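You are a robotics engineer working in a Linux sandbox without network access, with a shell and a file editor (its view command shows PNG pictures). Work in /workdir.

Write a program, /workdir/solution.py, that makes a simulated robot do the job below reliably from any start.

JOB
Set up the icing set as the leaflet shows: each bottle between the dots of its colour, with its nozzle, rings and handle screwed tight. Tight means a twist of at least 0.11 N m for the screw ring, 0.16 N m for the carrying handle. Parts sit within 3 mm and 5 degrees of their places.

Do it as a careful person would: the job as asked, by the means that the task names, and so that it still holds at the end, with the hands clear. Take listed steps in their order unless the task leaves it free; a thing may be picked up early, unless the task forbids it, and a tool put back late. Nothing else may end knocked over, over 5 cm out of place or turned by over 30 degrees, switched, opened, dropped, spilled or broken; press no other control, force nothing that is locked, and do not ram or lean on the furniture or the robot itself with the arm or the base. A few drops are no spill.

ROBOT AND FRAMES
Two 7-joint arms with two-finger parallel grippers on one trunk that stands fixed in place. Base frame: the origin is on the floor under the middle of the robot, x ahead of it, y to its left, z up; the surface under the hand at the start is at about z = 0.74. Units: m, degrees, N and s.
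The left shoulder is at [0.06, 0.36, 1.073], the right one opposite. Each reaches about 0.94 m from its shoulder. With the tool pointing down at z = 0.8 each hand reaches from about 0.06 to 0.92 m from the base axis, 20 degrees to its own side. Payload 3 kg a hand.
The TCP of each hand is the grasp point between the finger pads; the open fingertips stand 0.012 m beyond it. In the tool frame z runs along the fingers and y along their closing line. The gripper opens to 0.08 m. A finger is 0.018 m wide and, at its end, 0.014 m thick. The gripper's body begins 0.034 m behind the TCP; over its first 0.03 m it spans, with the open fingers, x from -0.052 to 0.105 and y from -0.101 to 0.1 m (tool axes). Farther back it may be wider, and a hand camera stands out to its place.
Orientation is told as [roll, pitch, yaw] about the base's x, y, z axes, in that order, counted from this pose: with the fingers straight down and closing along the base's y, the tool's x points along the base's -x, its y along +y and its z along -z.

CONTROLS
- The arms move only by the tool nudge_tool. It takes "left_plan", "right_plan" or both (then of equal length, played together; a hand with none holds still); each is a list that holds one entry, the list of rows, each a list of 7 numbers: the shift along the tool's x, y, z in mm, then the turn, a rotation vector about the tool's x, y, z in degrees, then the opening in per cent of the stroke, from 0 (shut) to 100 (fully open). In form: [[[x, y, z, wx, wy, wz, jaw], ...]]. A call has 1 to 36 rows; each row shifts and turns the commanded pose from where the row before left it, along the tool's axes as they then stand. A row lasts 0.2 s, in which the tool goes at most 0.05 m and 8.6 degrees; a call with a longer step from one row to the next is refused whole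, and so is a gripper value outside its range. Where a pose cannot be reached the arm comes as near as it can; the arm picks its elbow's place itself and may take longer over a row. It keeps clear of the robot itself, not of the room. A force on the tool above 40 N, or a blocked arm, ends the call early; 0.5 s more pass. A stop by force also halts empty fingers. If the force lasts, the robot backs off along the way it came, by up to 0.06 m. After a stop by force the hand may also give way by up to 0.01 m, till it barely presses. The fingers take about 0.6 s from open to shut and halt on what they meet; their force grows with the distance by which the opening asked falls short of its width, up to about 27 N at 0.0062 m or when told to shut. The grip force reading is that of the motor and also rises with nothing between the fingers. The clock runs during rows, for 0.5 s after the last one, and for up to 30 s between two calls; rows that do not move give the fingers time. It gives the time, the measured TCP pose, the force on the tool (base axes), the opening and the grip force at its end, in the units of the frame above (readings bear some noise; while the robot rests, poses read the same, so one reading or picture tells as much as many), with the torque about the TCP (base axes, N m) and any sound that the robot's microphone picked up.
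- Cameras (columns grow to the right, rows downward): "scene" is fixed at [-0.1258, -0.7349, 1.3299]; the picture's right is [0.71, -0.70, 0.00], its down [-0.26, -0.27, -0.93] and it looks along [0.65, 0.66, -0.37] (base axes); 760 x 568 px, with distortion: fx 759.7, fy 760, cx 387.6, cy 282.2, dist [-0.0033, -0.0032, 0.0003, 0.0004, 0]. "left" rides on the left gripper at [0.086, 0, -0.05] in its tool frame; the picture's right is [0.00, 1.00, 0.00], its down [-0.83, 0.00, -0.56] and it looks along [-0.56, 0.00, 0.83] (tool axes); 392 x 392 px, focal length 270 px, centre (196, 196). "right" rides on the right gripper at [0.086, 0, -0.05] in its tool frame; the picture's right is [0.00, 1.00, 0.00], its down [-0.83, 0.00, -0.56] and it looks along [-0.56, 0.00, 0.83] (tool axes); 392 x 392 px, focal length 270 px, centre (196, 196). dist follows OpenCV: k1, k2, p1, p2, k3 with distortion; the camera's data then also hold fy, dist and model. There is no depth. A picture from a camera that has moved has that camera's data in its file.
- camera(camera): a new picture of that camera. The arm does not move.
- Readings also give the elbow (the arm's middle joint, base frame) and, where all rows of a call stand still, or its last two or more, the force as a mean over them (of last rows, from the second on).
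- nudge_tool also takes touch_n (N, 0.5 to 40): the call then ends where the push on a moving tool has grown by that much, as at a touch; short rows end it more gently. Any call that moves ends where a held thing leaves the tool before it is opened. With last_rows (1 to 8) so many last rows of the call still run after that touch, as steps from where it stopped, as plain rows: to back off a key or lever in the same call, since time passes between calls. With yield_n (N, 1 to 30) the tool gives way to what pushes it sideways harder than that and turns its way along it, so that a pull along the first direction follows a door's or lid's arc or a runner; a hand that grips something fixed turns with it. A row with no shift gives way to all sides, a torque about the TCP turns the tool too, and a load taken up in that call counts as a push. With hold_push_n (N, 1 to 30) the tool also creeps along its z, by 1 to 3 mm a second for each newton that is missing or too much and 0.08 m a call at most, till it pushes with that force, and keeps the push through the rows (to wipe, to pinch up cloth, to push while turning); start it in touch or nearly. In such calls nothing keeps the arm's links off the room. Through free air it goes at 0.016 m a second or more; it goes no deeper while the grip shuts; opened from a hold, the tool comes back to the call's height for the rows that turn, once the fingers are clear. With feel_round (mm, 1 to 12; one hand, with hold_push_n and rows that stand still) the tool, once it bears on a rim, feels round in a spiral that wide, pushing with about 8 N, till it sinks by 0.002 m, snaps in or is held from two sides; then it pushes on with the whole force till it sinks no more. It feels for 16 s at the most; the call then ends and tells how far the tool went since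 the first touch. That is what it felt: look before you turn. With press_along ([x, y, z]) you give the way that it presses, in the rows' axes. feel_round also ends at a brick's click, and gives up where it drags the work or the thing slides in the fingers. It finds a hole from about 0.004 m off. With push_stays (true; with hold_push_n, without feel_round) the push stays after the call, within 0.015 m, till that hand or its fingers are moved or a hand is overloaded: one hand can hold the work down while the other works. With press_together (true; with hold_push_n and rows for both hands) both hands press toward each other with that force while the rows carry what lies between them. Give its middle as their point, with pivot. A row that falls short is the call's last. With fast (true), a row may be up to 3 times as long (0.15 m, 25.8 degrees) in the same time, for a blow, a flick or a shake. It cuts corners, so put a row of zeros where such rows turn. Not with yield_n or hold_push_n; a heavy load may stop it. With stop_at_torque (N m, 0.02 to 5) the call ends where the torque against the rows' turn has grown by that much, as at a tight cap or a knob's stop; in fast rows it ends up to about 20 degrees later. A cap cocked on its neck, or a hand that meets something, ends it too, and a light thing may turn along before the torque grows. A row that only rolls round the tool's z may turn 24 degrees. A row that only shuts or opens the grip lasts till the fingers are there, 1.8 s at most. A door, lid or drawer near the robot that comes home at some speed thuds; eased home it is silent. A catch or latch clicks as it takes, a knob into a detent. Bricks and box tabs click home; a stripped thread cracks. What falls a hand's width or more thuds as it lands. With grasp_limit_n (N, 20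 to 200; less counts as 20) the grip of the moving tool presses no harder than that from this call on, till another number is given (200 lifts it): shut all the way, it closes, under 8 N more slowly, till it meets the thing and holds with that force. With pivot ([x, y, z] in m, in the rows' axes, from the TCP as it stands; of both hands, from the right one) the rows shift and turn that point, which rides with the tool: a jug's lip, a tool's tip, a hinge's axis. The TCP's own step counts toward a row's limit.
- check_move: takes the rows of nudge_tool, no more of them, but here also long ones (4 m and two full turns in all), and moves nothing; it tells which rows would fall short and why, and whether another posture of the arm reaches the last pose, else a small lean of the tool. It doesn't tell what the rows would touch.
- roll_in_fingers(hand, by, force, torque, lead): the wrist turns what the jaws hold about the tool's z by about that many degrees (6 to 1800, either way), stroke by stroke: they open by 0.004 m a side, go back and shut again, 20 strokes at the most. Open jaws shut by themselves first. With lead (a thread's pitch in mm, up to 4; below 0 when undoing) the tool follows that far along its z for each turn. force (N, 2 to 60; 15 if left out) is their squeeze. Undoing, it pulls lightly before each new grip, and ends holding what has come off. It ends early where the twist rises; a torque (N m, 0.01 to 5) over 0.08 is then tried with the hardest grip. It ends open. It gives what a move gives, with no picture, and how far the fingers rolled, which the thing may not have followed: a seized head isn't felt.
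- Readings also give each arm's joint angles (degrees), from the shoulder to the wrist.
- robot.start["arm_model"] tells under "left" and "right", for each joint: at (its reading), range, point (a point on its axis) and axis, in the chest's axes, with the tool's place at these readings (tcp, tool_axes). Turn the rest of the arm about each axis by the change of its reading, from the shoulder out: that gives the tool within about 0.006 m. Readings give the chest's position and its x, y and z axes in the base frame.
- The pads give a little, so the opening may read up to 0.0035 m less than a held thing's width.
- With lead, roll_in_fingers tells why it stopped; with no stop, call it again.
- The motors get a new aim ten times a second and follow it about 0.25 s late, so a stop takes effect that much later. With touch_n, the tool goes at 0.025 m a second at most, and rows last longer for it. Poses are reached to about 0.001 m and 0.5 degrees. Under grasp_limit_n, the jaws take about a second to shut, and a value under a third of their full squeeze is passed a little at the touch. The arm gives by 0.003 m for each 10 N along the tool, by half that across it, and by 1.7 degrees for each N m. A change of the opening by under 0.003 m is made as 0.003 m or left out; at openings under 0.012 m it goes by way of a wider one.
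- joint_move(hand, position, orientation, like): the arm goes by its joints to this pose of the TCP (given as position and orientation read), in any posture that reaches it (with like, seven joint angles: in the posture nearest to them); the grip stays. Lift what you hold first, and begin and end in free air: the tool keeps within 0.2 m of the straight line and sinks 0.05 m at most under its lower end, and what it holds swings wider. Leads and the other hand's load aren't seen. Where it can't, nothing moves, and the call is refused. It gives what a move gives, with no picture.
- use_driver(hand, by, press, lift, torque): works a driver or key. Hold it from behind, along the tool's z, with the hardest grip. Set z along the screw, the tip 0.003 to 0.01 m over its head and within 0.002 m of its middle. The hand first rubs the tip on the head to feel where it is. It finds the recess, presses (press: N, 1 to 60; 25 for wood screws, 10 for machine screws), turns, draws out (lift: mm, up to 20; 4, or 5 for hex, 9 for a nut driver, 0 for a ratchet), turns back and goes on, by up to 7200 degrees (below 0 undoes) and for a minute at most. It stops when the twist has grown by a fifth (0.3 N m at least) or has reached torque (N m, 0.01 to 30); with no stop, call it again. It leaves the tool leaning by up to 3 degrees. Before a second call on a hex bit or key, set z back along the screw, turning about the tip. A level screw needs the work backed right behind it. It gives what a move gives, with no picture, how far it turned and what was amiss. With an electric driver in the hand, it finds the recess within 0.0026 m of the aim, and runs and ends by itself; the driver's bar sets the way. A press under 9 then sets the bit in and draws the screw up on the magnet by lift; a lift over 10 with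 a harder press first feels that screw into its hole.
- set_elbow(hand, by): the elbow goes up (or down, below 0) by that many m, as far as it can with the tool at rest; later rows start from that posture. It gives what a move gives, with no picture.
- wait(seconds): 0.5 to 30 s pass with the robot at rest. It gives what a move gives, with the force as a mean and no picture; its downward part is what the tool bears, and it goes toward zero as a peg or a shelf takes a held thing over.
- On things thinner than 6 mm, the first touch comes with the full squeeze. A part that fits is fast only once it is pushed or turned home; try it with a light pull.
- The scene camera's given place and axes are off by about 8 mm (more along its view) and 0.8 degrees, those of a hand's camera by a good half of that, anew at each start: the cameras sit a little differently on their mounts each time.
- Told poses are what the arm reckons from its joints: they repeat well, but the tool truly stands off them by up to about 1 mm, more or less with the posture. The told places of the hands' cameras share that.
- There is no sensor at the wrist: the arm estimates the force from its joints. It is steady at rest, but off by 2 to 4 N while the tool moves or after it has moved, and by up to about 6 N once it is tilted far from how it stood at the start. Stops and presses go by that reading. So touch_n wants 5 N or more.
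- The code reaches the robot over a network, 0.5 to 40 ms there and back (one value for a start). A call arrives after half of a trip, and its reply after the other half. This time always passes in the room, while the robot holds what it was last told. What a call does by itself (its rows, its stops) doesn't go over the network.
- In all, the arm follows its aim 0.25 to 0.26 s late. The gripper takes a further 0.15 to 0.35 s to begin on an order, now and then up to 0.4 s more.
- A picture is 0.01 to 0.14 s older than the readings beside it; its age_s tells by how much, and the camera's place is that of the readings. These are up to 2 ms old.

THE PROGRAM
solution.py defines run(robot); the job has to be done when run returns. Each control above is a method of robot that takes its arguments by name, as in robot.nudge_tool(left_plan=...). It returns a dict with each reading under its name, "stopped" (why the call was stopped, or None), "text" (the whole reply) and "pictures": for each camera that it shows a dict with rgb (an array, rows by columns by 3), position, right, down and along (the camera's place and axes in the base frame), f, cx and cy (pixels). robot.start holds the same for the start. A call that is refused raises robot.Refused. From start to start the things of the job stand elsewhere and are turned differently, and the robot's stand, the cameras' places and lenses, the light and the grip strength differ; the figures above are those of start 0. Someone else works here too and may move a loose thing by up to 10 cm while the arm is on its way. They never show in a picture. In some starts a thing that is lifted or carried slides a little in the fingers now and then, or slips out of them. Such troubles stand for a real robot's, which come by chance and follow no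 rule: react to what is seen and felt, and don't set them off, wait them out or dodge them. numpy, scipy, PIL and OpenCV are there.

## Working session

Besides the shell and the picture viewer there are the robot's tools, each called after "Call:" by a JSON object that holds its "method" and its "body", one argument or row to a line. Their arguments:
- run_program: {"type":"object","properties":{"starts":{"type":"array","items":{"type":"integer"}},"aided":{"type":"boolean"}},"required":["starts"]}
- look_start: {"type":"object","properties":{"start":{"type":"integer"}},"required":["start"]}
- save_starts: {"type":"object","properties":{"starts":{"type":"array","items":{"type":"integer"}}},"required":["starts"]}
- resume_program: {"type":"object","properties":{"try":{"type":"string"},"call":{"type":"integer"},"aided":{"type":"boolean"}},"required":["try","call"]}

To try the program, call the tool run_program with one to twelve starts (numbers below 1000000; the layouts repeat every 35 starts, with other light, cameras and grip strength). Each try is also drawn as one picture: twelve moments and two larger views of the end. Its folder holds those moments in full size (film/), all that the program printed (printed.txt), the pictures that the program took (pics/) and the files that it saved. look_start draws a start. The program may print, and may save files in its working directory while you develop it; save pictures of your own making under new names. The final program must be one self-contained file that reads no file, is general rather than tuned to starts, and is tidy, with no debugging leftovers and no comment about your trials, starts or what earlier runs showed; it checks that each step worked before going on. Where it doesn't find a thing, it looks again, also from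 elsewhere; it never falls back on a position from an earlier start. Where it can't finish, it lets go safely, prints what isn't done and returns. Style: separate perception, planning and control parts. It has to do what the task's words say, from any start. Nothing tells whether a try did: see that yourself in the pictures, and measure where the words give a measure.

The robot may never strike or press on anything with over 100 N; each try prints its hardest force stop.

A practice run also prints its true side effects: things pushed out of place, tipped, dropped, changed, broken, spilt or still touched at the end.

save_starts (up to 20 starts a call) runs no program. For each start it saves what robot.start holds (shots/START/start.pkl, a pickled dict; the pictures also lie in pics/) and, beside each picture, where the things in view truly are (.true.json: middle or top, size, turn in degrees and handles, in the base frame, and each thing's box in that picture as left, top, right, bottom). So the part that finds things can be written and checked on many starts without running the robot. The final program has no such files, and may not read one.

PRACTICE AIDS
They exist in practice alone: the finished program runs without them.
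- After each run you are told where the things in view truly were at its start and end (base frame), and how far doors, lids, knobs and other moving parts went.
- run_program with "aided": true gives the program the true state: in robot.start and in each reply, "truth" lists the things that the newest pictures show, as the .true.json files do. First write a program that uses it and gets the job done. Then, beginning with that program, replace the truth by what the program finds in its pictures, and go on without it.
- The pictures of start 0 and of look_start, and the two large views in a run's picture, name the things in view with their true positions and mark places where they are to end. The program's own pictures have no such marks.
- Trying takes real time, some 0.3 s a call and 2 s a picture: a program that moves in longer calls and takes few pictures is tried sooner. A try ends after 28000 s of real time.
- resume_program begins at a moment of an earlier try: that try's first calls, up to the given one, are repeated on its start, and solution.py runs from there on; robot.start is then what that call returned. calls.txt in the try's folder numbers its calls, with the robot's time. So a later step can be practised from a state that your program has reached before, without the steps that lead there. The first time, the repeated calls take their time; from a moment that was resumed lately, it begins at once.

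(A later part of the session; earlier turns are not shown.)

```bash
cd /workdir; ./L 16 8 160 225 210 | grep -v "plan blue" | cut -c1-215
```

```text
 160.5 #77 nudge r 4 [0.5896,0.0321,0.9624] [0.0,-11.0,100.0] F [0.1,0.1,-0.6] op 0.0342 
 160.5 TRUE gold round nozzle [0.586,0.053,0.861] yaw -25.0 tilt 0 was [0.585,0.056,0.889]
 160.5 refit gold nozzle [23] sup 0.91 seen 0.60 moved [0.8,-0.2,0.0] at [0.5862,0.0525,0.8608] tilt 0.0 err [0.2,-0.5,-0.2] tilt 0
 160.5 == seat_nozzle green
 160.5 -- take blue nozzle
 163.6 #79 nudge r 10 [0.7872,-0.0888,0.8693] [0.0,-7.0,40.0] F [0.4,0.4,-0.2] op 0.0504 
 163.6 refit silver nozzle [24] sup 0.80 seen 0.61 moved [-1.6,0.8,0.0] at [0.7909,-0.1349,0.7668] tilt 0.0 err [-0.1,-0.9,-0.2] tilt 0
 163.6 refit blue nozzle [24] sup 0.87 seen 0.58 moved [-1.9,-0.2,0.0] at [0.7949,-0.0803,0.7669] tilt 0.0 err [-0.1,-1.3,-0.1] tilt 0
 165.4 #81 nudge r 3 [0.7905,-0.0844,0.8111] [-0.0,-7.0,40.0] F [0.9,0.3,0.7] op 0.0342 
 168.7 #82 nudge r 14 {touch_n: 12} [0.7944,-0.0817,0.7703] [-0.0,-7.0,40.0] F [-0.4,1.0,0.1] op 0.0342 
 169.8 #83 nudge r 1 [0.7947,-0.0822,0.7705] [-0.0,-7.0,40.0] F [0.2,-0.4,0.7] op 0.0162 
 170.9 #84 nudge r 3 [0.7948,-0.0812,0.8004] [-0.0,-7.0,40.0] F [-0.4,1.0,-0.9] op 0.0162 
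 170.9 -- insert
 173.3 #85 nudge r 22 [0.7637,-0.0389,0.9139] [-0.0,-6.0,53.0] F [-1.3,0.6,0.2] op 0.0 STOP stopped in row 9 (right hand): the held thing left the tool; the commanded pose is now the measured one {heard: thud}
 173.3 PRINT Setback: stopped in row 9 (right hand): the held thing left the tool; the commanded pose is now the measured one.
 174.0 #86 nudge r 1 [0.7637,-0.0386,0.9139] [-0.0,-6.0,53.0] F [-0.5,0.5,-0.2] op 0.0 
 175.1 #87 nudge r 1 [0.7637,-0.0386,0.914] [-0.0,-6.0,53.0] F [-0.5,0.5,-0.2] op 0.0339 
 176.4 #88 nudge r 4 [0.7563,-0.0468,1.0131] [-0.0,-6.0,53.0] F [-0.1,1.7,-0.7] op 0.0339 
 176.4 DUMP 1 search
 176.4 == search blue nozzle
 178.7 #89 nudge r 9 [0.7257,-0.0388,0.9718] [0.0,12.0,2.0] F [-1.0,0.7,-0.5] op 0.0801 
 178.7 TRUE blue leaf nozzle [0.79,-0.072,0.774] yaw -91.0 tilt 0 was [0.795,-0.079,0.767]
 181.1 #91 nudge r 9 [0.7431,-0.0699,0.9713] [0.0,12.0,56.0] F [0.6,0.1,-0.4] op 0.0801 
 181.1 refit rack [25,26] sup 0.82 seen 0.90 moved [-0.8,-1.8,-0.7] at [0.7923,-0.1118,0.7521] tilt 0.3 err [-0.7,-1.8,-0.9] tilt 0
 181.1 refit handle [25,26] sup 0.63 seen 0.97 moved [-1.8,-0.2,-0.2] at [0.7638,-0.1927,0.7609] tilt 94.3 err [-2.2,-2.7,0.9] tilt 94
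 181.1 refit ring [25,26] sup 0.95 seen 1.00 moved [-1.7,-0.6,0.0] at [0.7054,-0.151,0.7454] tilt 0.0 err [-0.6,-2.0,-1.6] tilt 0
 181.1 refit ring [25,26] sup 0.91 seen 1.00 moved [-0.2,0.6,-0.3] at [0.6512,-0.0383,0.7444] tilt 0.0 err [-0.8,-1.3,-2.6] tilt 0
 181.1 refit silver nozzle [25,26] sup 0.77 seen 0.58 moved [-2.7,-0.9,-0.0] at [0.7899,-0.1366,0.7668] tilt 0.1 err [-1.1,-2.6,-0.2] tilt 0
 181.1 find blue nozzle [25,26] 0.1s | 0.79 at [0.7921,-0.0737,0.7676] tilt 0.0 err [2.1,-1.7,-6.4] tilt 0 | 0.28 at [0.79,-0.0825,0.767] tilt 0.0 err [-0.0,-10.5,-7.0] tilt 0
 181.1 == seat_nozzle chocolate
 181.1 plan silver nozzle 0.2s (right,cost 0.02,{height: 0.0235,angle: 0,width: 0.0164,opening: 0.034,short: 0.0,risk: np.float64(0.0)},[0.793,-0.136,0.77],[0.68,-0.01,53.61,-33.21],[0.534,0.135,0.865],[0.6,0.0
 181.1 -- take silver nozzle
 183.4 #93 nudge r 5 [0.7925,-0.1355,0.8703] [0.0,0.0,50.0] F [-1.6,1.4,0.6] op 0.0501 
 183.4 refit rack [27] sup 0.80 seen 0.89 moved [-0.1,-0.7,-1.2] at [0.793,-0.1107,0.7515] tilt 0.3 err [-0.0,-0.7,-1.5] tilt 0
 183.4 refit handle [27] sup 0.66 seen 0.94 moved [0.4,1.0,-2.5] at [0.7655,-0.1917,0.7596] tilt 93.4 err [-0.5,-1.7,-0.4] tilt 94
 183.4 refit ring [27] sup 0.81 seen 1.00 moved [-1.4,0.4,-0.3] at [0.7056,-0.1499,0.745] tilt 0.2 err [-0.4,-0.9,-2.0] tilt 0
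 183.4 refit blue nozzle [27] sup 0.73 seen 0.61 moved [0.5,7.2,0.2] at [0.7926,-0.0665,0.7678] tilt 0.0 err [2.6,5.5,-6.2] tilt 0
 183.4 refit silver nozzle [27] sup 0.76 seen 0.62 moved [-1.7,0.9,0.0] at [0.7909,-0.1348,0.7668] tilt 0.0 err [-0.1,-0.8,-0.2] tilt 0
 184.9 #95 nudge r 3 [0.7915,-0.1348,0.8099] [0.0,0.0,50.0] F [-0.3,-0.4,1.1] op 0.0339 
 188.2 #96 nudge r 14 {touch_n: 12} [0.7915,-0.1346,0.7696] [0.0,0.0,50.0] F [-0.7,-0.2,1.4] op 0.0339 
 189.3 #97 nudge r 1 [0.7914,-0.1346,0.7694] [0.0,0.0,50.0] F [-0.6,1.2,0.3] op 0.0162 
 190.4 #98 nudge r 3 [0.7918,-0.1352,0.7988] [0.0,0.0,50.0] F [0.2,0.2,-0.8] op 0.0162 
 190.4 -- insert
 196.3 #99 nudge r 25 [0.5333,0.1354,0.8914] [-0.0,0.0,90.0] F [-0.6,-0.1,0.5] op 0.0162 
 196.3 TRUE silver star nozzle [0.533,0.135,0.89] yaw -33.0 tilt 0 was [0.791,-0.134,0.767]
 196.3 held silver nozzle 28 sup 0.57 base moved [0.1,0.4,-0.8] turn [0.1,0.8,-0.0] at [0.5329,0.135,0.8896] tilt 0.9 err [-0.1,0.0,-0.4] tilt 0
 196.3 refit chocolate bottle [28] sup 0.89 seen 0.78 moved [-0.7,-1.2,-0.9] at [0.5334,0.1339,0.7982] tilt 0.2 err [-0.6,-1.1,-0.8] tilt 0 yaw 0.1
 197.6 #101 nudge r 3 [0.5339,0.1339,0.8737] [0.0,-1.0,90.0] F [1.1,0.6,0.5] op 0.0162 
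 199.2 #102 nudge r 6 {touch_n: 6} [0.5334,0.1348,0.8635] [0.0,-1.0,90.0] F [-0.9,-0.1,1.6] op 0.0165 STOP stopped in row 6 (right hand): TOUCH 
 199.2 INSERTED silver nozzle [-0.5,0.4,1.2]
 200.5 #103 nudge r 1 [0.5341,0.1339,0.8634] [0.0,-1.0,90.0] F [-0.5,0.1,1.7] op 0.0345 
 201.8 #104 nudge r 4 [0.5339,0.1329,0.9632] [0.0,-1.0,90.0] F [-1.1,1.1,-2.5] op 0.0345 
 201.8 TRUE silver star nozzle [0.534,0.134,0.861] yaw -33.0 tilt 0 was [0.533,0.135,0.89]
 201.8 refit silver nozzle [29] sup 0.76 seen 0.62 moved [0.2,-1.1,0.1] at [0.5336,0.1328,0.8607] tilt 0.0 err [-0.4,-1.2,-0.3] tilt 0
 201.8 == seat_nozzle green
 201.8 -- take blue nozzle
 205.1 #106 nudge r 11 [0.7854,-0.0857,0.8699] [0.0,-7.0,60.0] F [-0.6,1.2,0.1] op 0.0504 
 205.1 refit blue nozzle [30] sup 0.71 seen 0.59 moved [0.6,7.2,0.2] at [0.7927,-0.0665,0.7678] tilt 0.0 err [2.7,5.5,-6.2] tilt 0
 206.9 #108 nudge r 3 [0.7844,-0.0765,0.8697] [0.0,-7.0,50.0] F [-0.8,2.4,-0.3] op 0.0504 
 206.9 refit blue nozzle [31] sup 0.78 seen 0.59 moved [-0.7,-2.1,-0.1] at [0.792,-0.0686,0.7677] tilt 0.0 err [2.0,3.4,-6.3] tilt 0
 208.1 #110 nudge r 3 [0.7892,-0.0729,0.8117] [0.0,-7.0,50.0] F [0.1,0.1,0.5] op 0.0345 
 211.4 #111 nudge r 14 {touch_n: 12} [0.792,-0.069,0.7704] [0.0,-7.0,50.0] F [-0.3,0.0,-0.6] op 0.0345 
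 212.6 #112 nudge r 1 [0.792,-0.069,0.7705] [0.0,-7.0,50.0] F [-0.2,0.2,-0.6] op 0.0222 
 212.6 PRINT Setback: the fingers did not close on the blue nozzle.
 213.4 #113 nudge r 1 [0.792,-0.0691,0.7705] [0.0,-7.0,50.0] F [-0.2,0.2,-0.6] op 0.0342 
 214.9 #114 nudge r 4 [0.7841,-0.079,0.8701] [-0.0,-7.0,50.0] F [0.6,0.9,-0.9] op 0.0342 
 214.9 == seat_nozzle green
 214.9 -- take blue nozzle
 216.6 #115 nudge r 1 [0.7848,-0.0784,0.8702] [-0.0,-7.0,50.0] F [-0.7,0.1,-0.3] op 0.0501 
 216.6 refit blue nozzle [32] sup 0.75 seen 0.59 moved [1.5,0.5,0.1] at [0.7935,-0.0681,0.7679] tilt 0.1 err [3.5,2.9,-6.1] tilt 0
 217.8 #117 nudge r 3 [0.7905,-0.0718,0.8111] [0.0,-7.0,50.0] F [0.5,0.7,0.4] op 0.0342 
 221.1 #118 nudge r 14 {touch_n: 12} [0.7938,-0.0676,0.7711] [-0.0,-7.0,50.0] F [0.2,1.5,0.5] op 0.0342 
 222.2 #119 nudge r 1 [0.7938,-0.0676,0.771] [-0.0,-7.0,50.0] F [0.2,1.4,0.4] op 0.0222 
 222.2 PRINT Setback: the fingers did not close on the blue nozzle.
 223.3 #120 nudge r 1 [0.7938,-0.0676,0.771] [-0.0,-7.0,50.0] F [0.3,1.5,0.4] op 0.0342 
 224.6 #121 nudge r 4 [0.7861,-0.0783,0.87] [-0.0,-7.0,50.0] F [-1.1,1.7,-0.1] op 0.0342 
 224.6 == seat_nozzle green
 224.6 -- take blue nozzle
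```

```bash
cd /workdir; ls; wc -l src/*; cat build.sh; cat L; ls dev; ls runs
```

```text
L
build.sh
dev
mont.py
pics
runs
shots
solution.py
src
src_v1
src_v2
src_v3
start0
view
  123 src/p0_head.py
  113 src/p1_view.py
  109 src/p2_shapes.py
   72 src/p3_fit.py
  125 src/p4_caddy.py
  315 src/p5_find.py
  383 src/p6_plan.py
  628 src/p7_ctrl.py
 1868 total
#!/bin/bash
cd /workdir; cat src/p*.py > solution.py
if [ "$1" != final ]; then cat dev/tail.py >> solution.py; [ -n "$1" ] && cat dev/$1 >> solution.py; fi
python -c "compile(open('/workdir/solution.py').read(),'s','exec')" && wc -l solution.py
#!/bin/bash
# L run start t0 t1 [width]
awk -v a=${3:-0} -v b=${4:-99999} '$1>=a && $1<=b' /workdir/runs/$(printf %03d $1)_start$2/log.txt | grep -v "  #[0-9]* view" | sed -e 's/ j[-0-9,]* / /' -e "s/'//g" -e 's/, /,/g' -e 's/  */ /g' | cut -c1-${5:-190}
a1.py
a2.py
a3.py
base0.py
base1.py
cal1.npy
cal11.pkl
cal11b.pkl
cal1b.npy
ed.py
lib.py
t_b6.py
t_bf.py
t_bf2.py
t_c.py
t_cal.py
t_cal2.py
t_col.py
t_dims.py
t_find.py
t_fing.py
t_fit.py
t_gap.py
t_hh.py
t_ho.py
t_ho2.py
t_ho3.py
t_ho4.py
t_hp.py
t_j.py
t_lb.py
t_lb2.py
t_lh.py
t_lh2.py
t_lh3.py
t_noz.py
t_pad.py
t_pad2.py
t_plan.py
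t_pocket.py
t_prof.py
t_read.py
t_ring.py
t_ring2.py
t_tint.py
t_v.py
tail.py
v1.py
x_bend.py
002_start1
004_start1
005_start1
006_start1
007_start1
008_start1
009_start1
010_start1
011_start35
011_start38
011_start43
011_start47
011_start49
011_start55
011_start60
011_start61
011_start62
011_start69
012_start1
012_start2
013_start1
013_start2
013_start3
013_start5
014_start0
014_start1
014_start10
014_start4
014_start6
014_start7
014_start8
014_start9
015_start1
016_start11
016_start13
016_start18
016_start20
016_start25
016_start26
016_start27
016_start3
016_start33
016_start4
016_start6
016_start8
```

```bash
cd /workdir; cat src/p0_head.py src/p1_view.py src/p2_shapes.py
```

```text
"""Sets up the icing set: bottles into the caddy, nozzles into the bottles, rings and handle screwed tight.

The file has three parts. Perception finds the things in the hand cameras' pictures, planning chooses hands,
grasps and paths, and control moves the arms and checks every step. Units are metres and degrees.
"""
import itertools
from collections import Counter
from functools import partial

import cv2
import numpy as np
from scipy import ndimage
from scipy.optimize import least_squares
from scipy.spatial import ConvexHull
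from scipy.spatial.transform import Rotation

# The set, as its leaflet shows it. COLOURS runs anticlockwise round the caddy.
COLOURS = ("pink", "green", "chocolate")
NOZZLE_FOR = {"pink": "gold", "green": "blue", "chocolate": "silver"}
TABLE = 0.740
CADDY_RADIUS, CADDY_HEIGHT = 0.095, 0.035
POCKET_CIRCLE, POCKET_FLOOR, POCKET_HALF = 0.055, 0.010, 0.023
DOT_RADIUS, DOT_CIRCLE, DOT_SPREAD, DOT_HEIGHT = 0.007, 0.072, 29.0, 0.0355
RACK_HEIGHT, RACK_HOLES, RACK_PEG, SPIGOT = 0.014, (-0.085, -0.030, 0.025), 0.083, 0.007
LEAFLET_WIDTH = 0.42
NECK_TOP, RING_START, RING_SEAT, HANDLE_START = 0.098, 0.0955, 0.089, 0.005

# The robot.
SIDES = {"left": 1, "right": -1}
OTHER = {"left": "right", "right": "left"}
STROKE = 0.08
PAD_CORNER = np.array([0.009, 0.0093, 0.009])
CAMERA_PLACE, CAMERA_PITCH = np.array([0.086, 0.0, -0.05]), 34.0
TOOL_DOWN = np.diag([-1.0, 1.0, -1.0])
UP = np.array([0.0, 0.0, 1.0])


# ----------------------------------------------------------------------------------------------------------------
# Geometry
# ----------------------------------------------------------------------------------------------------------------

def vec(*values):
    return np.array(values, float)


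def unit(v):
    return v / max(np.linalg.norm(v), 1e-12)


def turn(axis, degrees):
    return Rotation.from_rotvec(unit(np.asarray(axis, float)) * np.radians(degrees)).as_matrix()


def turn_between(a, b):
    """The rotation vector of the shortest turn from one direction to another."""
    return unit(np.cross(a, b)) * np.radians(angle_between(a, b))


def angle_between(a, b):
    return np.degrees(np.arccos(np.clip(unit(a) @ unit(b), -1, 1)))


def heading(degrees):
    return vec(np.cos(np.radians(degrees)), np.sin(np.radians(degrees)), 0)


def bearing(v):
    return np.degrees(np.arctan2(v[1], v[0]))


def wrap(degrees, period=360):
    return (degrees + period / 2) % period - period / 2


def ramp(x, low, high):
    return np.clip((x - low) / (high - low), 0, 1)


def circle(radius, z, n=32):
    t = np.arange(n) * 2 * np.pi / n
    return np.c_[radius * np.cos(t), radius * np.sin(t), np.full(n, z)]


def box(x, y, z):
    return np.array([[a, b, c] for a in x for b in y for c in z], float)


class Pose:
    """A rigid placement: origin p and axes R (columns)."""

    def __init__(self, p, R=np.eye(3)):
        self.p, self.R = np.array(p, float), np.array(R, float)

    def __matmul__(self, other):
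        if isinstance(other, Pose):
            return Pose(self.p + self.R @ other.p, self.R @ other.R)
        return np.asarray(other) @ self.R.T + self.p

    def inverse(self):
        return Pose(-self.R.T @ self.p, self.R.T)

    def shifted(self, d):
        return Pose(self.p + d, self.R)

    def backed(self, distance):
        return self.shifted(-distance * self.axis)

    def gap(self, other):
        """Distance and angle to another pose."""
        return np.linalg.norm(other.p - self.p), np.degrees(Rotation.from_matrix(self.R.T @ other.R).magnitude())

    @property
    def axis(self):
        return self.R[:, 2]


def small_pose(x):
    return Pose(x[:3], Rotation.from_rotvec(x[3:6]).as_matrix())


# ----------------------------------------------------------------------------------------------------------------
# Perception
# ----------------------------------------------------------------------------------------------------------------

def sample(image, uv):
    """Bilinear lookup of an image at an array of (column, row) positions."""
    uv = np.asarray(uv, np.float32)
    flat = uv.reshape(-1, 2)
    padded = np.zeros((-(-len(flat) // 256) * 256, 2), np.float32)
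    padded[:len(flat)] = flat
    out = cv2.remap(image, padded.reshape(-1, 256, 2), None, cv2.INTER_LINEAR, borderMode=cv2.BORDER_REPLICATE)
    return out.reshape((-1,) + image.shape[2:])[:len(flat)].reshape(uv.shape[:-1] + image.shape[2:])


def hull(uv):
    return cv2.convexHull(uv.astype(np.float32), returnPoints=False).ravel()


def depth_inside(polygon, uv):
    """Signed distance of points from the border of a convex polygon, positive inside."""
    edge = np.roll(polygon, -1, 0) - polygon
    inward = np.c_[-edge[:, 1], edge[:, 0]] / np.maximum(np.linalg.norm(edge, axis=1), 1e-9)[:, None]
    return ((uv[:, None] - polygon) * inward).sum(-1).min(1)


def local_contrast(light):
    """How far each pixel's brightness stands off its surroundings."""
    coarse = cv2.medianBlur(np.uint8(np.clip(128 + 60 * light, 0, 255)), 31)
    return np.abs(light - (coarse - 128.0) / 60)


# Each rule takes log brightness, redness and yellowness beyond redness, all relative to the table top.
COLOUR_RULES = {
    "table": lambda light, red, tint: ramp(np.hypot(red, red + tint), 0.12, 0.06),
    "pink": lambda light, red, tint: ramp(tint, -0.15, -0.28) * ramp(red, 0.25, 0.4),
    "green": lambda light, red, tint: ramp(tint, 0.15, 0.3) * ramp(red, 0.08, -0.02),
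    "chocolate": lambda light, red, tint: ramp(red, 0.14, 0.28) * ramp(abs(tint), 0.2, 0.1) * ramp(light, -0.2, -0.5),
    "blue": lambda light, red, tint: ramp(red + tint, -0.15, -0.35),
    "gold": lambda light, red, tint: ramp(tint, 0.4, 0.65),
    "silver": lambda light, red, tint: np.maximum(
        ramp(local_contrast(light), 0.08, 0.25) * ramp(abs(tint - 0.1), 0.4, 0.25) * ramp(red + tint, -0.2, -0.1),
        0.6 * ramp(abs(red - 0.25), 0.2, 0.1) * ramp(abs(tint - 0.05), 0.18, 0.1) * ramp(light, -0.1, -0.3)),
    "wood": lambda light, red, tint: ramp(red, 0.22, 0.3) * ramp(abs(tint - 0.28), 0.22, 0.14),
    "white": lambda light, red, tint: (ramp(abs(red - 0.17), 0.12, 0.07) * ramp(abs(tint - 0.04), 0.12, 0.06)
                                       * ramp(light, -0.6, -0.2)),
}


class View:
    """One picture of a hand camera, with its geometry and the maps that the finders work on."""

    def __init__(self, picture, tool, opening, mount):
        self.rgb = picture["rgb"].astype(np.float32)
        self.focal = picture["f"]
        self.centre = vec(picture["cx"], picture["cy"]) - 0.5
        u, _, v = np.linalg.svd(np.array([picture["right"], picture["down"], picture["along"]]).T)
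        self.told = Pose(picture["position"], u @ v)
        self.tool, self.opening = tool, opening
        self.remount(mount)

        log = np.log(cv2.GaussianBlur(self.rgb, (0, 0), 0.8) + 6)
        self.tone = np.dstack([log.mean(2), log[..., 0] - log[..., 1], log[..., :2].mean(2) - log[..., 2]])
        self.tone -= self.table_tone()
        self.colour_maps = {}

        smooth = cv2.GaussianBlur(self.rgb, (0, 0), 0.7)
        mixed = smooth @ np.array([[0.33, 1.2, 0.6], [0.34, -1.2, 0.6], [0.33, 0, -1.2]], np.float32)
        level = cv2.GaussianBlur(self.rgb.mean(2), (0, 0), 5)[..., None] + 25
        self.gx = cv2.Sobel(mixed, cv2.CV_32F, 1, 0, ksize=1) / (2 * level)
        self.gy = cv2.Sobel(mixed, cv2.CV_32F, 0, 1, ksize=1) / (2 * level)
        xx, yy, xy = ((a * b).sum(2) for a, b in ((self.gx, self.gx), (self.gy, self.gy), (self.gx, self.gy)))
        self.grain = np.dstack([xx - yy, 2 * xy]) / (xx + yy + 0.03 ** 2)[..., None]
        self.grain = cv2.GaussianBlur(self.grain, (0, 0), 1.0)

    def remount(self, mount):
        self.camera = self.told @ small_pose(mount)
        self.free = np.zeros(self.rgb.shape[:2], np.uint8)
        self.free[2:-2, 2:-2] = 1
        for body in finger_bodies(-1, self.opening) + finger_bodies(1, self.opening):
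            uv = self.project(self.tool @ body)
            polygon = np.round(uv[hull(uv)]).astype(np.int32)
            cv2.fillConvexPoly(self.free, polygon, 0)
            cv2.polylines(self.free, [polygon], True, 0, 8)

    def table_tone(self):
        """The colour of the blue table top, against which all other colours are judged."""
        tones = self.tone[::3, ::3][self.free[::3, ::3] > 0]
        cool = tones[:, 1] + tones[:, 2]
        return np.median(tones[cool < np.percentile(cool, 20) + 0.15], 0)

    def shows(self, colour):
        """How well each pixel matches a named colour, from 0 to 1."""
        if colour not in self.colour_maps:
            light, red, yellow = np.moveaxis(self.tone, 2, 0)
            self.colour_maps[colour] = COLOUR_RULES[colour](light, red, yellow - red).astype(np.float32)
        return self.colour_maps[colour]

    def project(self, points, camera=None):
        camera = camera or self.camera
        q = (points - camera.p) @ camera.R
        return q[..., :2] / np.maximum(q[..., 2:], 0.005) * self.focal + self.centre

    def sees(self, uv):
        return sample(self.free, uv) > 0

    def in_sight(self, points, blockers=()):
        """Which points lie in the picture, behind neither the fingers nor any of some (shape, pose) pairs."""
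        visible = self.sees(self.project(points))
        for shape, pose in blockers:
            if visible.any():
                back = pose.inverse()
                visible[visible] = ~shape.hides(back @ self.camera.p, back @ points[visible])
        return visible

    def pixel_size(self, point):
        return max((point - self.camera.p) @ self.camera.axis, 0.02) / self.focal


def finger_bodies(side, opening):
    """The pad and the shank of one finger as convex bodies in the tool frame."""
    pad = np.vstack([box((-0.009, 0.009), (0, 0.014), (0.010,)), box((-0.009, 0.009), (0, 0.017), (-0.009,))])
    shank = np.vstack([box((-0.011, 0.011), (0.008, 0.018), (-0.006,)), box((-0.016, 0.016), (0.018, 0.05), (-0.034,))])
    return [(body + vec(0, opening / 2, 0)) * vec(1, side, 1) for body in (pad, shank)]


def rounded_square(half, corner, z):
    t = np.radians([0, 30, 60, 90])
    arc = np.c_[half - corner + corner * np.cos(t), half - corner + corner * np.sin(t), np.full(4, z)]
    return np.vstack([arc @ turn(UP, 90 * k).T for k in range(4)])


def revolved(*profile):
    """A convex body of revolution from (height, radius) pairs in millimetres."""
    return np.vstack([circle(r / 1000, z / 1000) for z, r in profile])


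def skin_of(body, planes, step):
    """Points spread over the surface of a convex body."""
    axes = [np.linspace(a, b, int((b - a) / step) + 2) for a, b in zip(body.min(0), body.max(0))]
    points = np.stack(np.meshgrid(*axes), -1).reshape(-1, 3)
    beyond = points @ planes[:, :3].T + planes[:, 3]
    depth, face = beyond.max(1), beyond.argmax(1)
    return (points - depth[:, None] * planes[face, :3])[np.abs(depth) < step / 2]


class Shape:
    """Convex bodies stacked along z, each with a material, and flat rims (body, loop, facing up or down)."""

    def __init__(self, bodies, materials, rims=(), step=0.004):
        self.bodies, self.materials, self.rims = bodies, materials, rims
        self.points = np.vstack(bodies)
        self.height = self.points[:, 2].max()
        self.middle = vec(0, 0, self.height / 2)
        self.radius = np.linalg.norm(self.points - self.middle, axis=1).max()
        self.planes = [np.unique(ConvexHull(body).equations.round(6), axis=0) for body in bodies]
        self.boxes = np.array([(body.min(0), body.max(0)) for body in bodies])
        self.skin = np.vstack([skin_of(body, planes, step) for body, planes in zip(bodies, self.planes)])

    def hides(self, eye, points, margin=0.0012):
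        """Which sight lines from an eye to some points pass through the shape; all in the shape's frame."""
        rays = points - eye
        share = np.clip(rays @ (self.middle - eye) / (rays * rays).sum(1), 0, 1)
        near = np.linalg.norm(eye + share[:, None] * rays - self.middle, axis=1) < self.radius + margin
        hidden = np.zeros(len(points), bool)
        for planes in self.planes if near.any() else ():
            first, last = (p @ planes[:, :3].T + planes[:, 3] - margin for p in (eye, points[near]))
            crossing = first / (first - last + 1e-12)
            enter = np.where(first > 0, np.where(last > 0, 2, crossing), 0).max(1)
            leave = np.where((first <= 0) & (last > 0), crossing, 1).min(1)
            hidden[near] |= enter < leave
        return hidden

    def outline(self, pose, view, spacing=2.0):
        """Points of the visible edges in the shape's frame, with their normals in the picture."""
        eye = (pose.inverse() @ view.camera.p)[2]
        loops = [(k, body[hull(view.project(pose @ body))]) for k, body in enumerate(self.bodies)]
        polygons = [view.project(pose @ loop) for _, loop in loops]
        loops += [(k, rim) for k, rim, facing in self.rims if (eye - rim[0, 2]) * facing > 0]
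        points, normals = [], []
        for k, loop in loops:
            loop = np.vstack([loop, loop[:1]])
            uv = view.project(pose @ loop)
            edge = np.diff(uv, axis=0)
            length = np.r_[0, np.cumsum(np.linalg.norm(edge, axis=1) + 1e-9)]
            at = np.linspace(0, length[-1], int(np.clip(length[-1] / spacing, 8, 150)), endpoint=False)
            i = np.searchsorted(length, at, side="right") - 1
            share = ((at - length[i]) / (length[i + 1] - length[i]))[:, None]
            spot = loop[i] + share * (loop[i + 1] - loop[i])
            spot_uv = view.project(pose @ spot)
            keep = np.ones(len(spot), bool)
            for j, polygon in enumerate(polygons):
                in_front = eye > self.boxes[j, 0, 2] if j > k else eye < self.boxes[j, 1, 2]
                if j != k and (in_front or self.materials[j] == self.materials[k]):
                    keep &= depth_inside(polygon, spot_uv) < (0.3 if in_front else 0.8)
            points.append(spot[keep])
            normals.append((edge[i][:, ::-1] * vec(1, -1) / (length[i + 1] - length[i])[:, None])[keep])
        return np.vstack(points), np.vstack(normals)


# The caddy's pockets and dots in its own frame, in the order of COLOURS, two dots to a pocket.
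POCKETS = [Pose(POCKET_CIRCLE * heading(120 * k) + POCKET_FLOOR * UP, turn(UP, 120 * k)) for k in range(3)]
DOTS = np.array([DOT_CIRCLE * heading(120 * k + side * DOT_SPREAD) + DOT_HEIGHT * UP
                 for k in range(3) for side in (-1, 1)])

BOTTLE = Shape(
    [np.vstack([rounded_square(0.0217, 0.005, 0.0005), rounded_square(0.0217, 0.005, 0.0727),
                rounded_square(0.020, 0.005, 0.0788), rounded_square(0.0138, 0.008, 0.085)]),
     revolved((85, 12.45), (98.2, 12.45))],
    ["body", "white"], [(1, revolved((98.2, 8.9)), 1), (1, revolved((98.2, 12.45)), 1)])
RING = Shape([revolved((0, 16.45), (15.5, 16.45))], ["white"],
             [(0, revolved((15.5, 9.05)), 1), (0, revolved((15.5, 16.45)), 1),
              (0, revolved((0, 12.5)), -1), (0, revolved((0, 16.45)), -1)])
NOZZLE = Shape([revolved((0, 8), (7, 8)), revolved((7, 12), (9, 12)), revolved((9, 8.4), (19.5, 8.4), (40.8, 3))],
               ["body"] * 3)
HANDLE = Shape([revolved((0, 11), (4, 11), (20, 6), (21, 4.5)), revolved((21, 4.5), (112, 4.5)),
                revolved((112, 7), (118, 16.1), (137, 16.1), (140, 13.2))], ["steel", "steel", "wood"])
RACK = Shape([box((-0.110, 0.110), (-0.028, 0.028), (0, RACK_HEIGHT))], ["wood"], step=0.005)
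PEG = Shape([revolved((0, 3.5), (12, 3.5))], ["wood"])
LEAFLET = Shape([np.vstack([box((x,), (-LEAFLET_WIDTH / 2, LEAFLET_WIDTH / 2), (z,))
                            for x, z in ((0, 0), (0.135, 0.265), (0.195, 0))])], ["card"], step=0.014)
CADDY = Shape([np.vstack([circle(CADDY_RADIUS, z, 64) for z in (0, CADDY_HEIGHT)]), revolved((35, 4), (49, 4))],
              ["marble", "steel"],
              [(0, dot + circle(DOT_RADIUS, 0), 1) for dot in DOTS]
              + [(0, pocket @ rounded_square(POCKET_HALF, 0.0002, CADDY_HEIGHT - POCKET_FLOOR), 1) for pocket in POCKETS],
              step=0.008)
```

```bash
cd /workdir; cat src/p3_fit.py src/p4_caddy.py
```

```text
def edge_candidates(view, uv, normals, reach):
    """Offsets and strengths of the three clearest edges along each normal."""
    steps = np.arange(-reach - 0.5, reach + 0.6, 0.5)
    tangents = normals[:, ::-1] * vec(-1, 1)
    grid = (uv[:, None, None] + normals[:, None, None] * steps[:, None, None]
            + tangents[:, None, None] * vec(-1, 0, 1)[:, None])
    gx, gy = sample(view.gx, grid).mean(2), sample(view.gy, grid).mean(2)
    across, along = (np.linalg.norm(gx * d[:, :1, None] + gy * d[:, 1:, None], axis=2) for d in (normals, tangents))
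    across = ndimage.gaussian_filter1d(across, 1.0, axis=1, mode="nearest")
    left, middle, right = across[:, :-2], across[:, 1:-1], across[:, 2:]
    clear = np.maximum(middle - along[:, 1:-1], 0) * (middle > left) * (middle >= right)
    offsets = steps[1:-1] + 0.25 * (right - left) / np.maximum(2 * middle - left - right, 1e-6)
    best = np.argsort(-clear, axis=1)[:, :3]
    clear = np.take_along_axis(clear, best, 1)
    return np.take_along_axis(offsets, best, 1), clear / (clear + 0.04) * (clear > 0.008)


class Fit:
    """A pose found from pictures, with the share of its outline that edges confirm and the share in view."""

    def __init__(self, pose, support, seen):
        self.pose, self.support, self.seen = pose, support, seen


def fit_outline(shape, start, views, spread, reach=4.0, pivot=None, axes=np.eye(3), blockers=(), held=False):
    """Moves a shape until its outline lies on the pictures' edges.

    spread holds how far it may shift along (m) and turn about (degrees) the given axes; edges behind the
    blockers are left out.
    """
    scale = np.r_[spread[:3], np.radians(spread[3:])]
    middle = start @ shape.middle if pivot is None else pivot

    def posed(x):
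        R = Rotation.from_rotvec(axes @ (x[3:] * scale[3:])).as_matrix()
        return Pose(middle + axes @ (x[:3] * scale[:3]) + R @ (start.p - middle), R @ start.R)

    x = np.zeros(6)
    support = seen = 0.0
    for width in (reach, max(reach / 2, 2.0), 2.0):
        pose, slopes, offsets, strengths, total = posed(x), [], [], [], 0
        for view in views:
            points, normals = shape.outline(pose, view)
            uv = view.project(pose @ points)
            keep = ((uv > 2) & (uv < len(view.rgb) - 3)).all(1) if held else view.in_sight(pose @ points, blockers)
            total += len(keep)
            if keep.sum() < 5:
                continue
            points, normals, uv = points[keep], normals[keep], uv[keep]
            slopes.append(np.array([((view.project(posed(x + d) @ points) - uv) * normals).sum(1) / 0.01
                                    for d in np.eye(6) * 0.01]).T)
            offset, strength = edge_candidates(view, uv, normals, width)
            offsets.append(offset)
            strengths.append(strength)
        if not slopes:
            return Fit(start, 0.0, 0.0)
        J, offset, strength = np.vstack(slopes), np.vstack(offsets), np.vstack(strengths)
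        step = np.zeros(6)
        for sigma in np.geomspace(width * 0.6, 0.6, 8):
            miss = offset - (J @ step)[:, None]
            weight = strength * np.exp(-0.5 * (miss / sigma) ** 2)
            weight /= weight.sum(1, keepdims=True) + 0.15
            trust = 0.5 / (sigma + 0.4) ** 2
            step = np.linalg.solve(trust * J.T @ (J * weight.sum(1)[:, None]) + np.eye(6),
                                   trust * J.T @ (weight * offset).sum(1) - x)
        x = x + step
        miss = offset - (J @ step)[:, None]
        support = (np.minimum(strength / 0.45, 1) * np.exp(-0.5 * (miss / 0.9) ** 2)).max(1).mean()
        seen = len(J) / total
    return Fit(posed(x), support, seen)


def table_grid(z, step, x=(0.26, 0.94), y=(-0.56, 0.72)):
    xs, ys = np.meshgrid(np.arange(*x, step), np.arange(*y, step), indexing="ij")
    return np.dstack([xs, ys, np.full_like(xs, z)])


def masked_mean(values, mask, kernel):
    """Local mean of a map over the cells that were seen, and the share of the kernel that was seen."""
    kernel = kernel.astype(np.float32) / kernel.sum()
    total, share = (cv2.filter2D(m.astype(np.float32), -1, kernel, borderType=cv2.BORDER_CONSTANT)
                    for m in (values * mask, mask))
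    return total / np.maximum(share, 1e-3), share


def match_dots(view, caddy, turns, reach):
    """The placement near a guess at which the six dots show their colours best, and its score."""
    offsets = np.arange(-reach, reach + 1e-6, 0.002)
    shifts = np.array([[a, b, 0] for a in offsets for b in offsets])
    best = (caddy, -1.0)
    for angle in turns:
        trial = Pose(caddy.p, turn(UP, angle) @ caddy.R)
        dots = (trial @ DOTS + shifts[:, None])[:, :, None]
        step = (sample(view.tone, view.project(dots + circle(0.003, 0, 5))).mean(2)
                - np.median(sample(view.tone, view.project(dots + circle(0.011, 0, 9))), 2))
        shown = np.c_[step[:, :2, 1] / 0.3, -step[:, 2:4, 1] / 0.2, -step[:, 4:, 0] / 0.7]
        score = (np.clip(shown, -0.5, 1) * view.sees(view.project(dots[:, :, 0]))).mean(1)
        if score.max() > best[1]:
            best = (trial.shifted(shifts[score.argmax()]), score.max())
    return best


def find_caddy(views):
    """Looks for a pale disc of the caddy's size that carries the six dots."""
    grid = table_grid(TABLE + CADDY_HEIGHT, 0.003)
    radius = np.hypot(*np.mgrid[-40:41, -40:41]) * 0.003 - CADDY_RADIUS
    best = (None, 0.45)
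    for view in views:
        uv = view.project(grid)
        tone, seen = sample(view.tone, uv), view.sees(uv)
        pale = np.clip((tone[..., 1] + tone[..., 2]) / 0.3, 0, 1) * (tone[..., 0] > -0.4)
        inner, _ = masked_mean(pale, seen, (radius < 0) & (radius > -0.015))
        outer, share = masked_mean(pale, seen, (radius > 0) & (radius < 0.015))
        score = (inner - outer) * (share > 0.5)
        if score.max() > 0.25:
            centre = grid.reshape(-1, 3)[score.argmax()]
            found = match_dots(view, Pose(vec(*centre[:2], TABLE)), np.arange(0, 360, 4), 0.006)
            best = max(best, found, key=lambda f: f[1])
    return best[0]


def dot_centres(view, caddy):
    """Sub-pixel picture positions of those dots that show whole, by index."""
    radii, ring = np.arange(0.003, 0.0101, 0.0002), circle(1, 0)
    design = np.c_[np.ones(len(ring)), ring[:, :2]]
    found = {}
    for index, dot in enumerate(caddy @ DOTS):
        if not view.sees(view.project(dot + 0.009 * ring)).all():
            continue
        for _ in range(4):
            spokes = sample(view.rgb, view.project(dot + ring[:, None] * radii[:, None]))
            outside = spokes[:, -4:].mean(1)[:, None]
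            contrast = spokes[:, :3].mean((0, 1)) - outside
            share = ((spokes - outside) * contrast).sum(2) / ((contrast ** 2).sum(2) + 1)
            extent = np.clip(share, -0.1, 1.1).sum(1) * 0.0002 + 0.0029
            weight = np.ones(len(ring))
            for _ in range(6):
                x = np.linalg.lstsq(design * weight[:, None], extent * weight, rcond=None)[0]
                weight = 1 / np.hypot(1, (design @ x - extent) / 0.0003)
            dot = dot + vec(x[1], x[2], 0)
        if abs(x[0] - DOT_RADIUS) < 0.001 and np.median(np.abs(design @ x - extent)) < 0.0004:
            found[index] = view.project(dot)
    return found


def pad_corners(view):
    """The outer tip corner of each dark finger pad: its place on the tool and in the picture."""
    offsets = np.arange(-120, 121) * 0.0001
    zs, ys = np.meshgrid(offsets, offsets, indexing="ij")
    corners = []
    for side in (-1, 1):
        corner = (PAD_CORNER + vec(0, view.opening / 2, 0)) * vec(1, side, 1)
        plane = corner + np.dstack([0 * ys, side * ys, zs])
        patch = cv2.GaussianBlur(sample(view.rgb, view.project(view.tool @ plane)).mean(2), (0, 0), 3)
        along_z, along_y = np.gradient(patch)
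        side_edge = np.roll(ndimage.uniform_filter1d(along_y, 70, axis=0), 45, 0)
        tip_edge = np.roll(ndimage.uniform_filter1d(along_z, 60, axis=1), 45, 1)
        score = (np.maximum(side_edge, 0) * np.maximum(tip_edge, 0))[80:161, 80:161]
        if score.max() > 0.3:
            spot = plane[80:161, 80:161].reshape(-1, 3)[score.argmax()]
            corners.append((view.tool @ corner, view.project(view.tool @ spot)))
    return corners


def adjust(views, dots, corners, caddy, mount):
    """Least squares for the caddy's placement and the camera's mount, from dots and pad corners."""
    def unpack(x):
        return Pose(caddy.p + x[:3], turn(UP, np.degrees(x[3])) @ caddy.R), mount + x[4:]

    def residuals(x):
        placed, trial = unpack(x)
        parts = [[(placed.p[2] - TABLE) / 0.002], trial / vec(0.015, 0.015, 0.03, 0.025, 0.025, 0.025)]
        for view, found, tips in zip(views, dots, corners):
            camera = view.told @ small_pose(trial)
            parts += [view.project(placed @ DOTS[i], camera) - uv for i, uv in found.items()]
            parts += [0.5 * (view.project(point, camera) - uv) for point, uv in tips]
        return np.concatenate(parts)

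    result = least_squares(residuals, np.zeros(10), loss="soft_l1", f_scale=0.5, x_scale=1e-3)
    return *unpack(result.x), np.median(np.abs(result.fun))


def calibrate(views, caddy):
    """Finds how the camera sits on its hand from several views of the caddy and of the finger pads."""
    matches = [match_dots(view, caddy, (-3, 0, 3), 0.026) for view in views]
    dots = [dot_centres(view, match) if score > 0.4 else {} for view, (match, score) in zip(views, matches)]
    corners, mount, error = [[] for _ in views], np.zeros(6), np.inf
    for _ in range(3):
        if sum(len(found) for found in dots) < 5:
            return None
        caddy, mount, error = adjust(views, dots, corners, caddy, mount)
        for view in views:
            view.remount(mount)
        dots, corners = [dot_centres(view, caddy) for view in views], [pad_corners(view) for view in views]
    return (mount, caddy) if error < 0.6 and sum(len(found) >= 4 for found in dots) >= 3 else None
```

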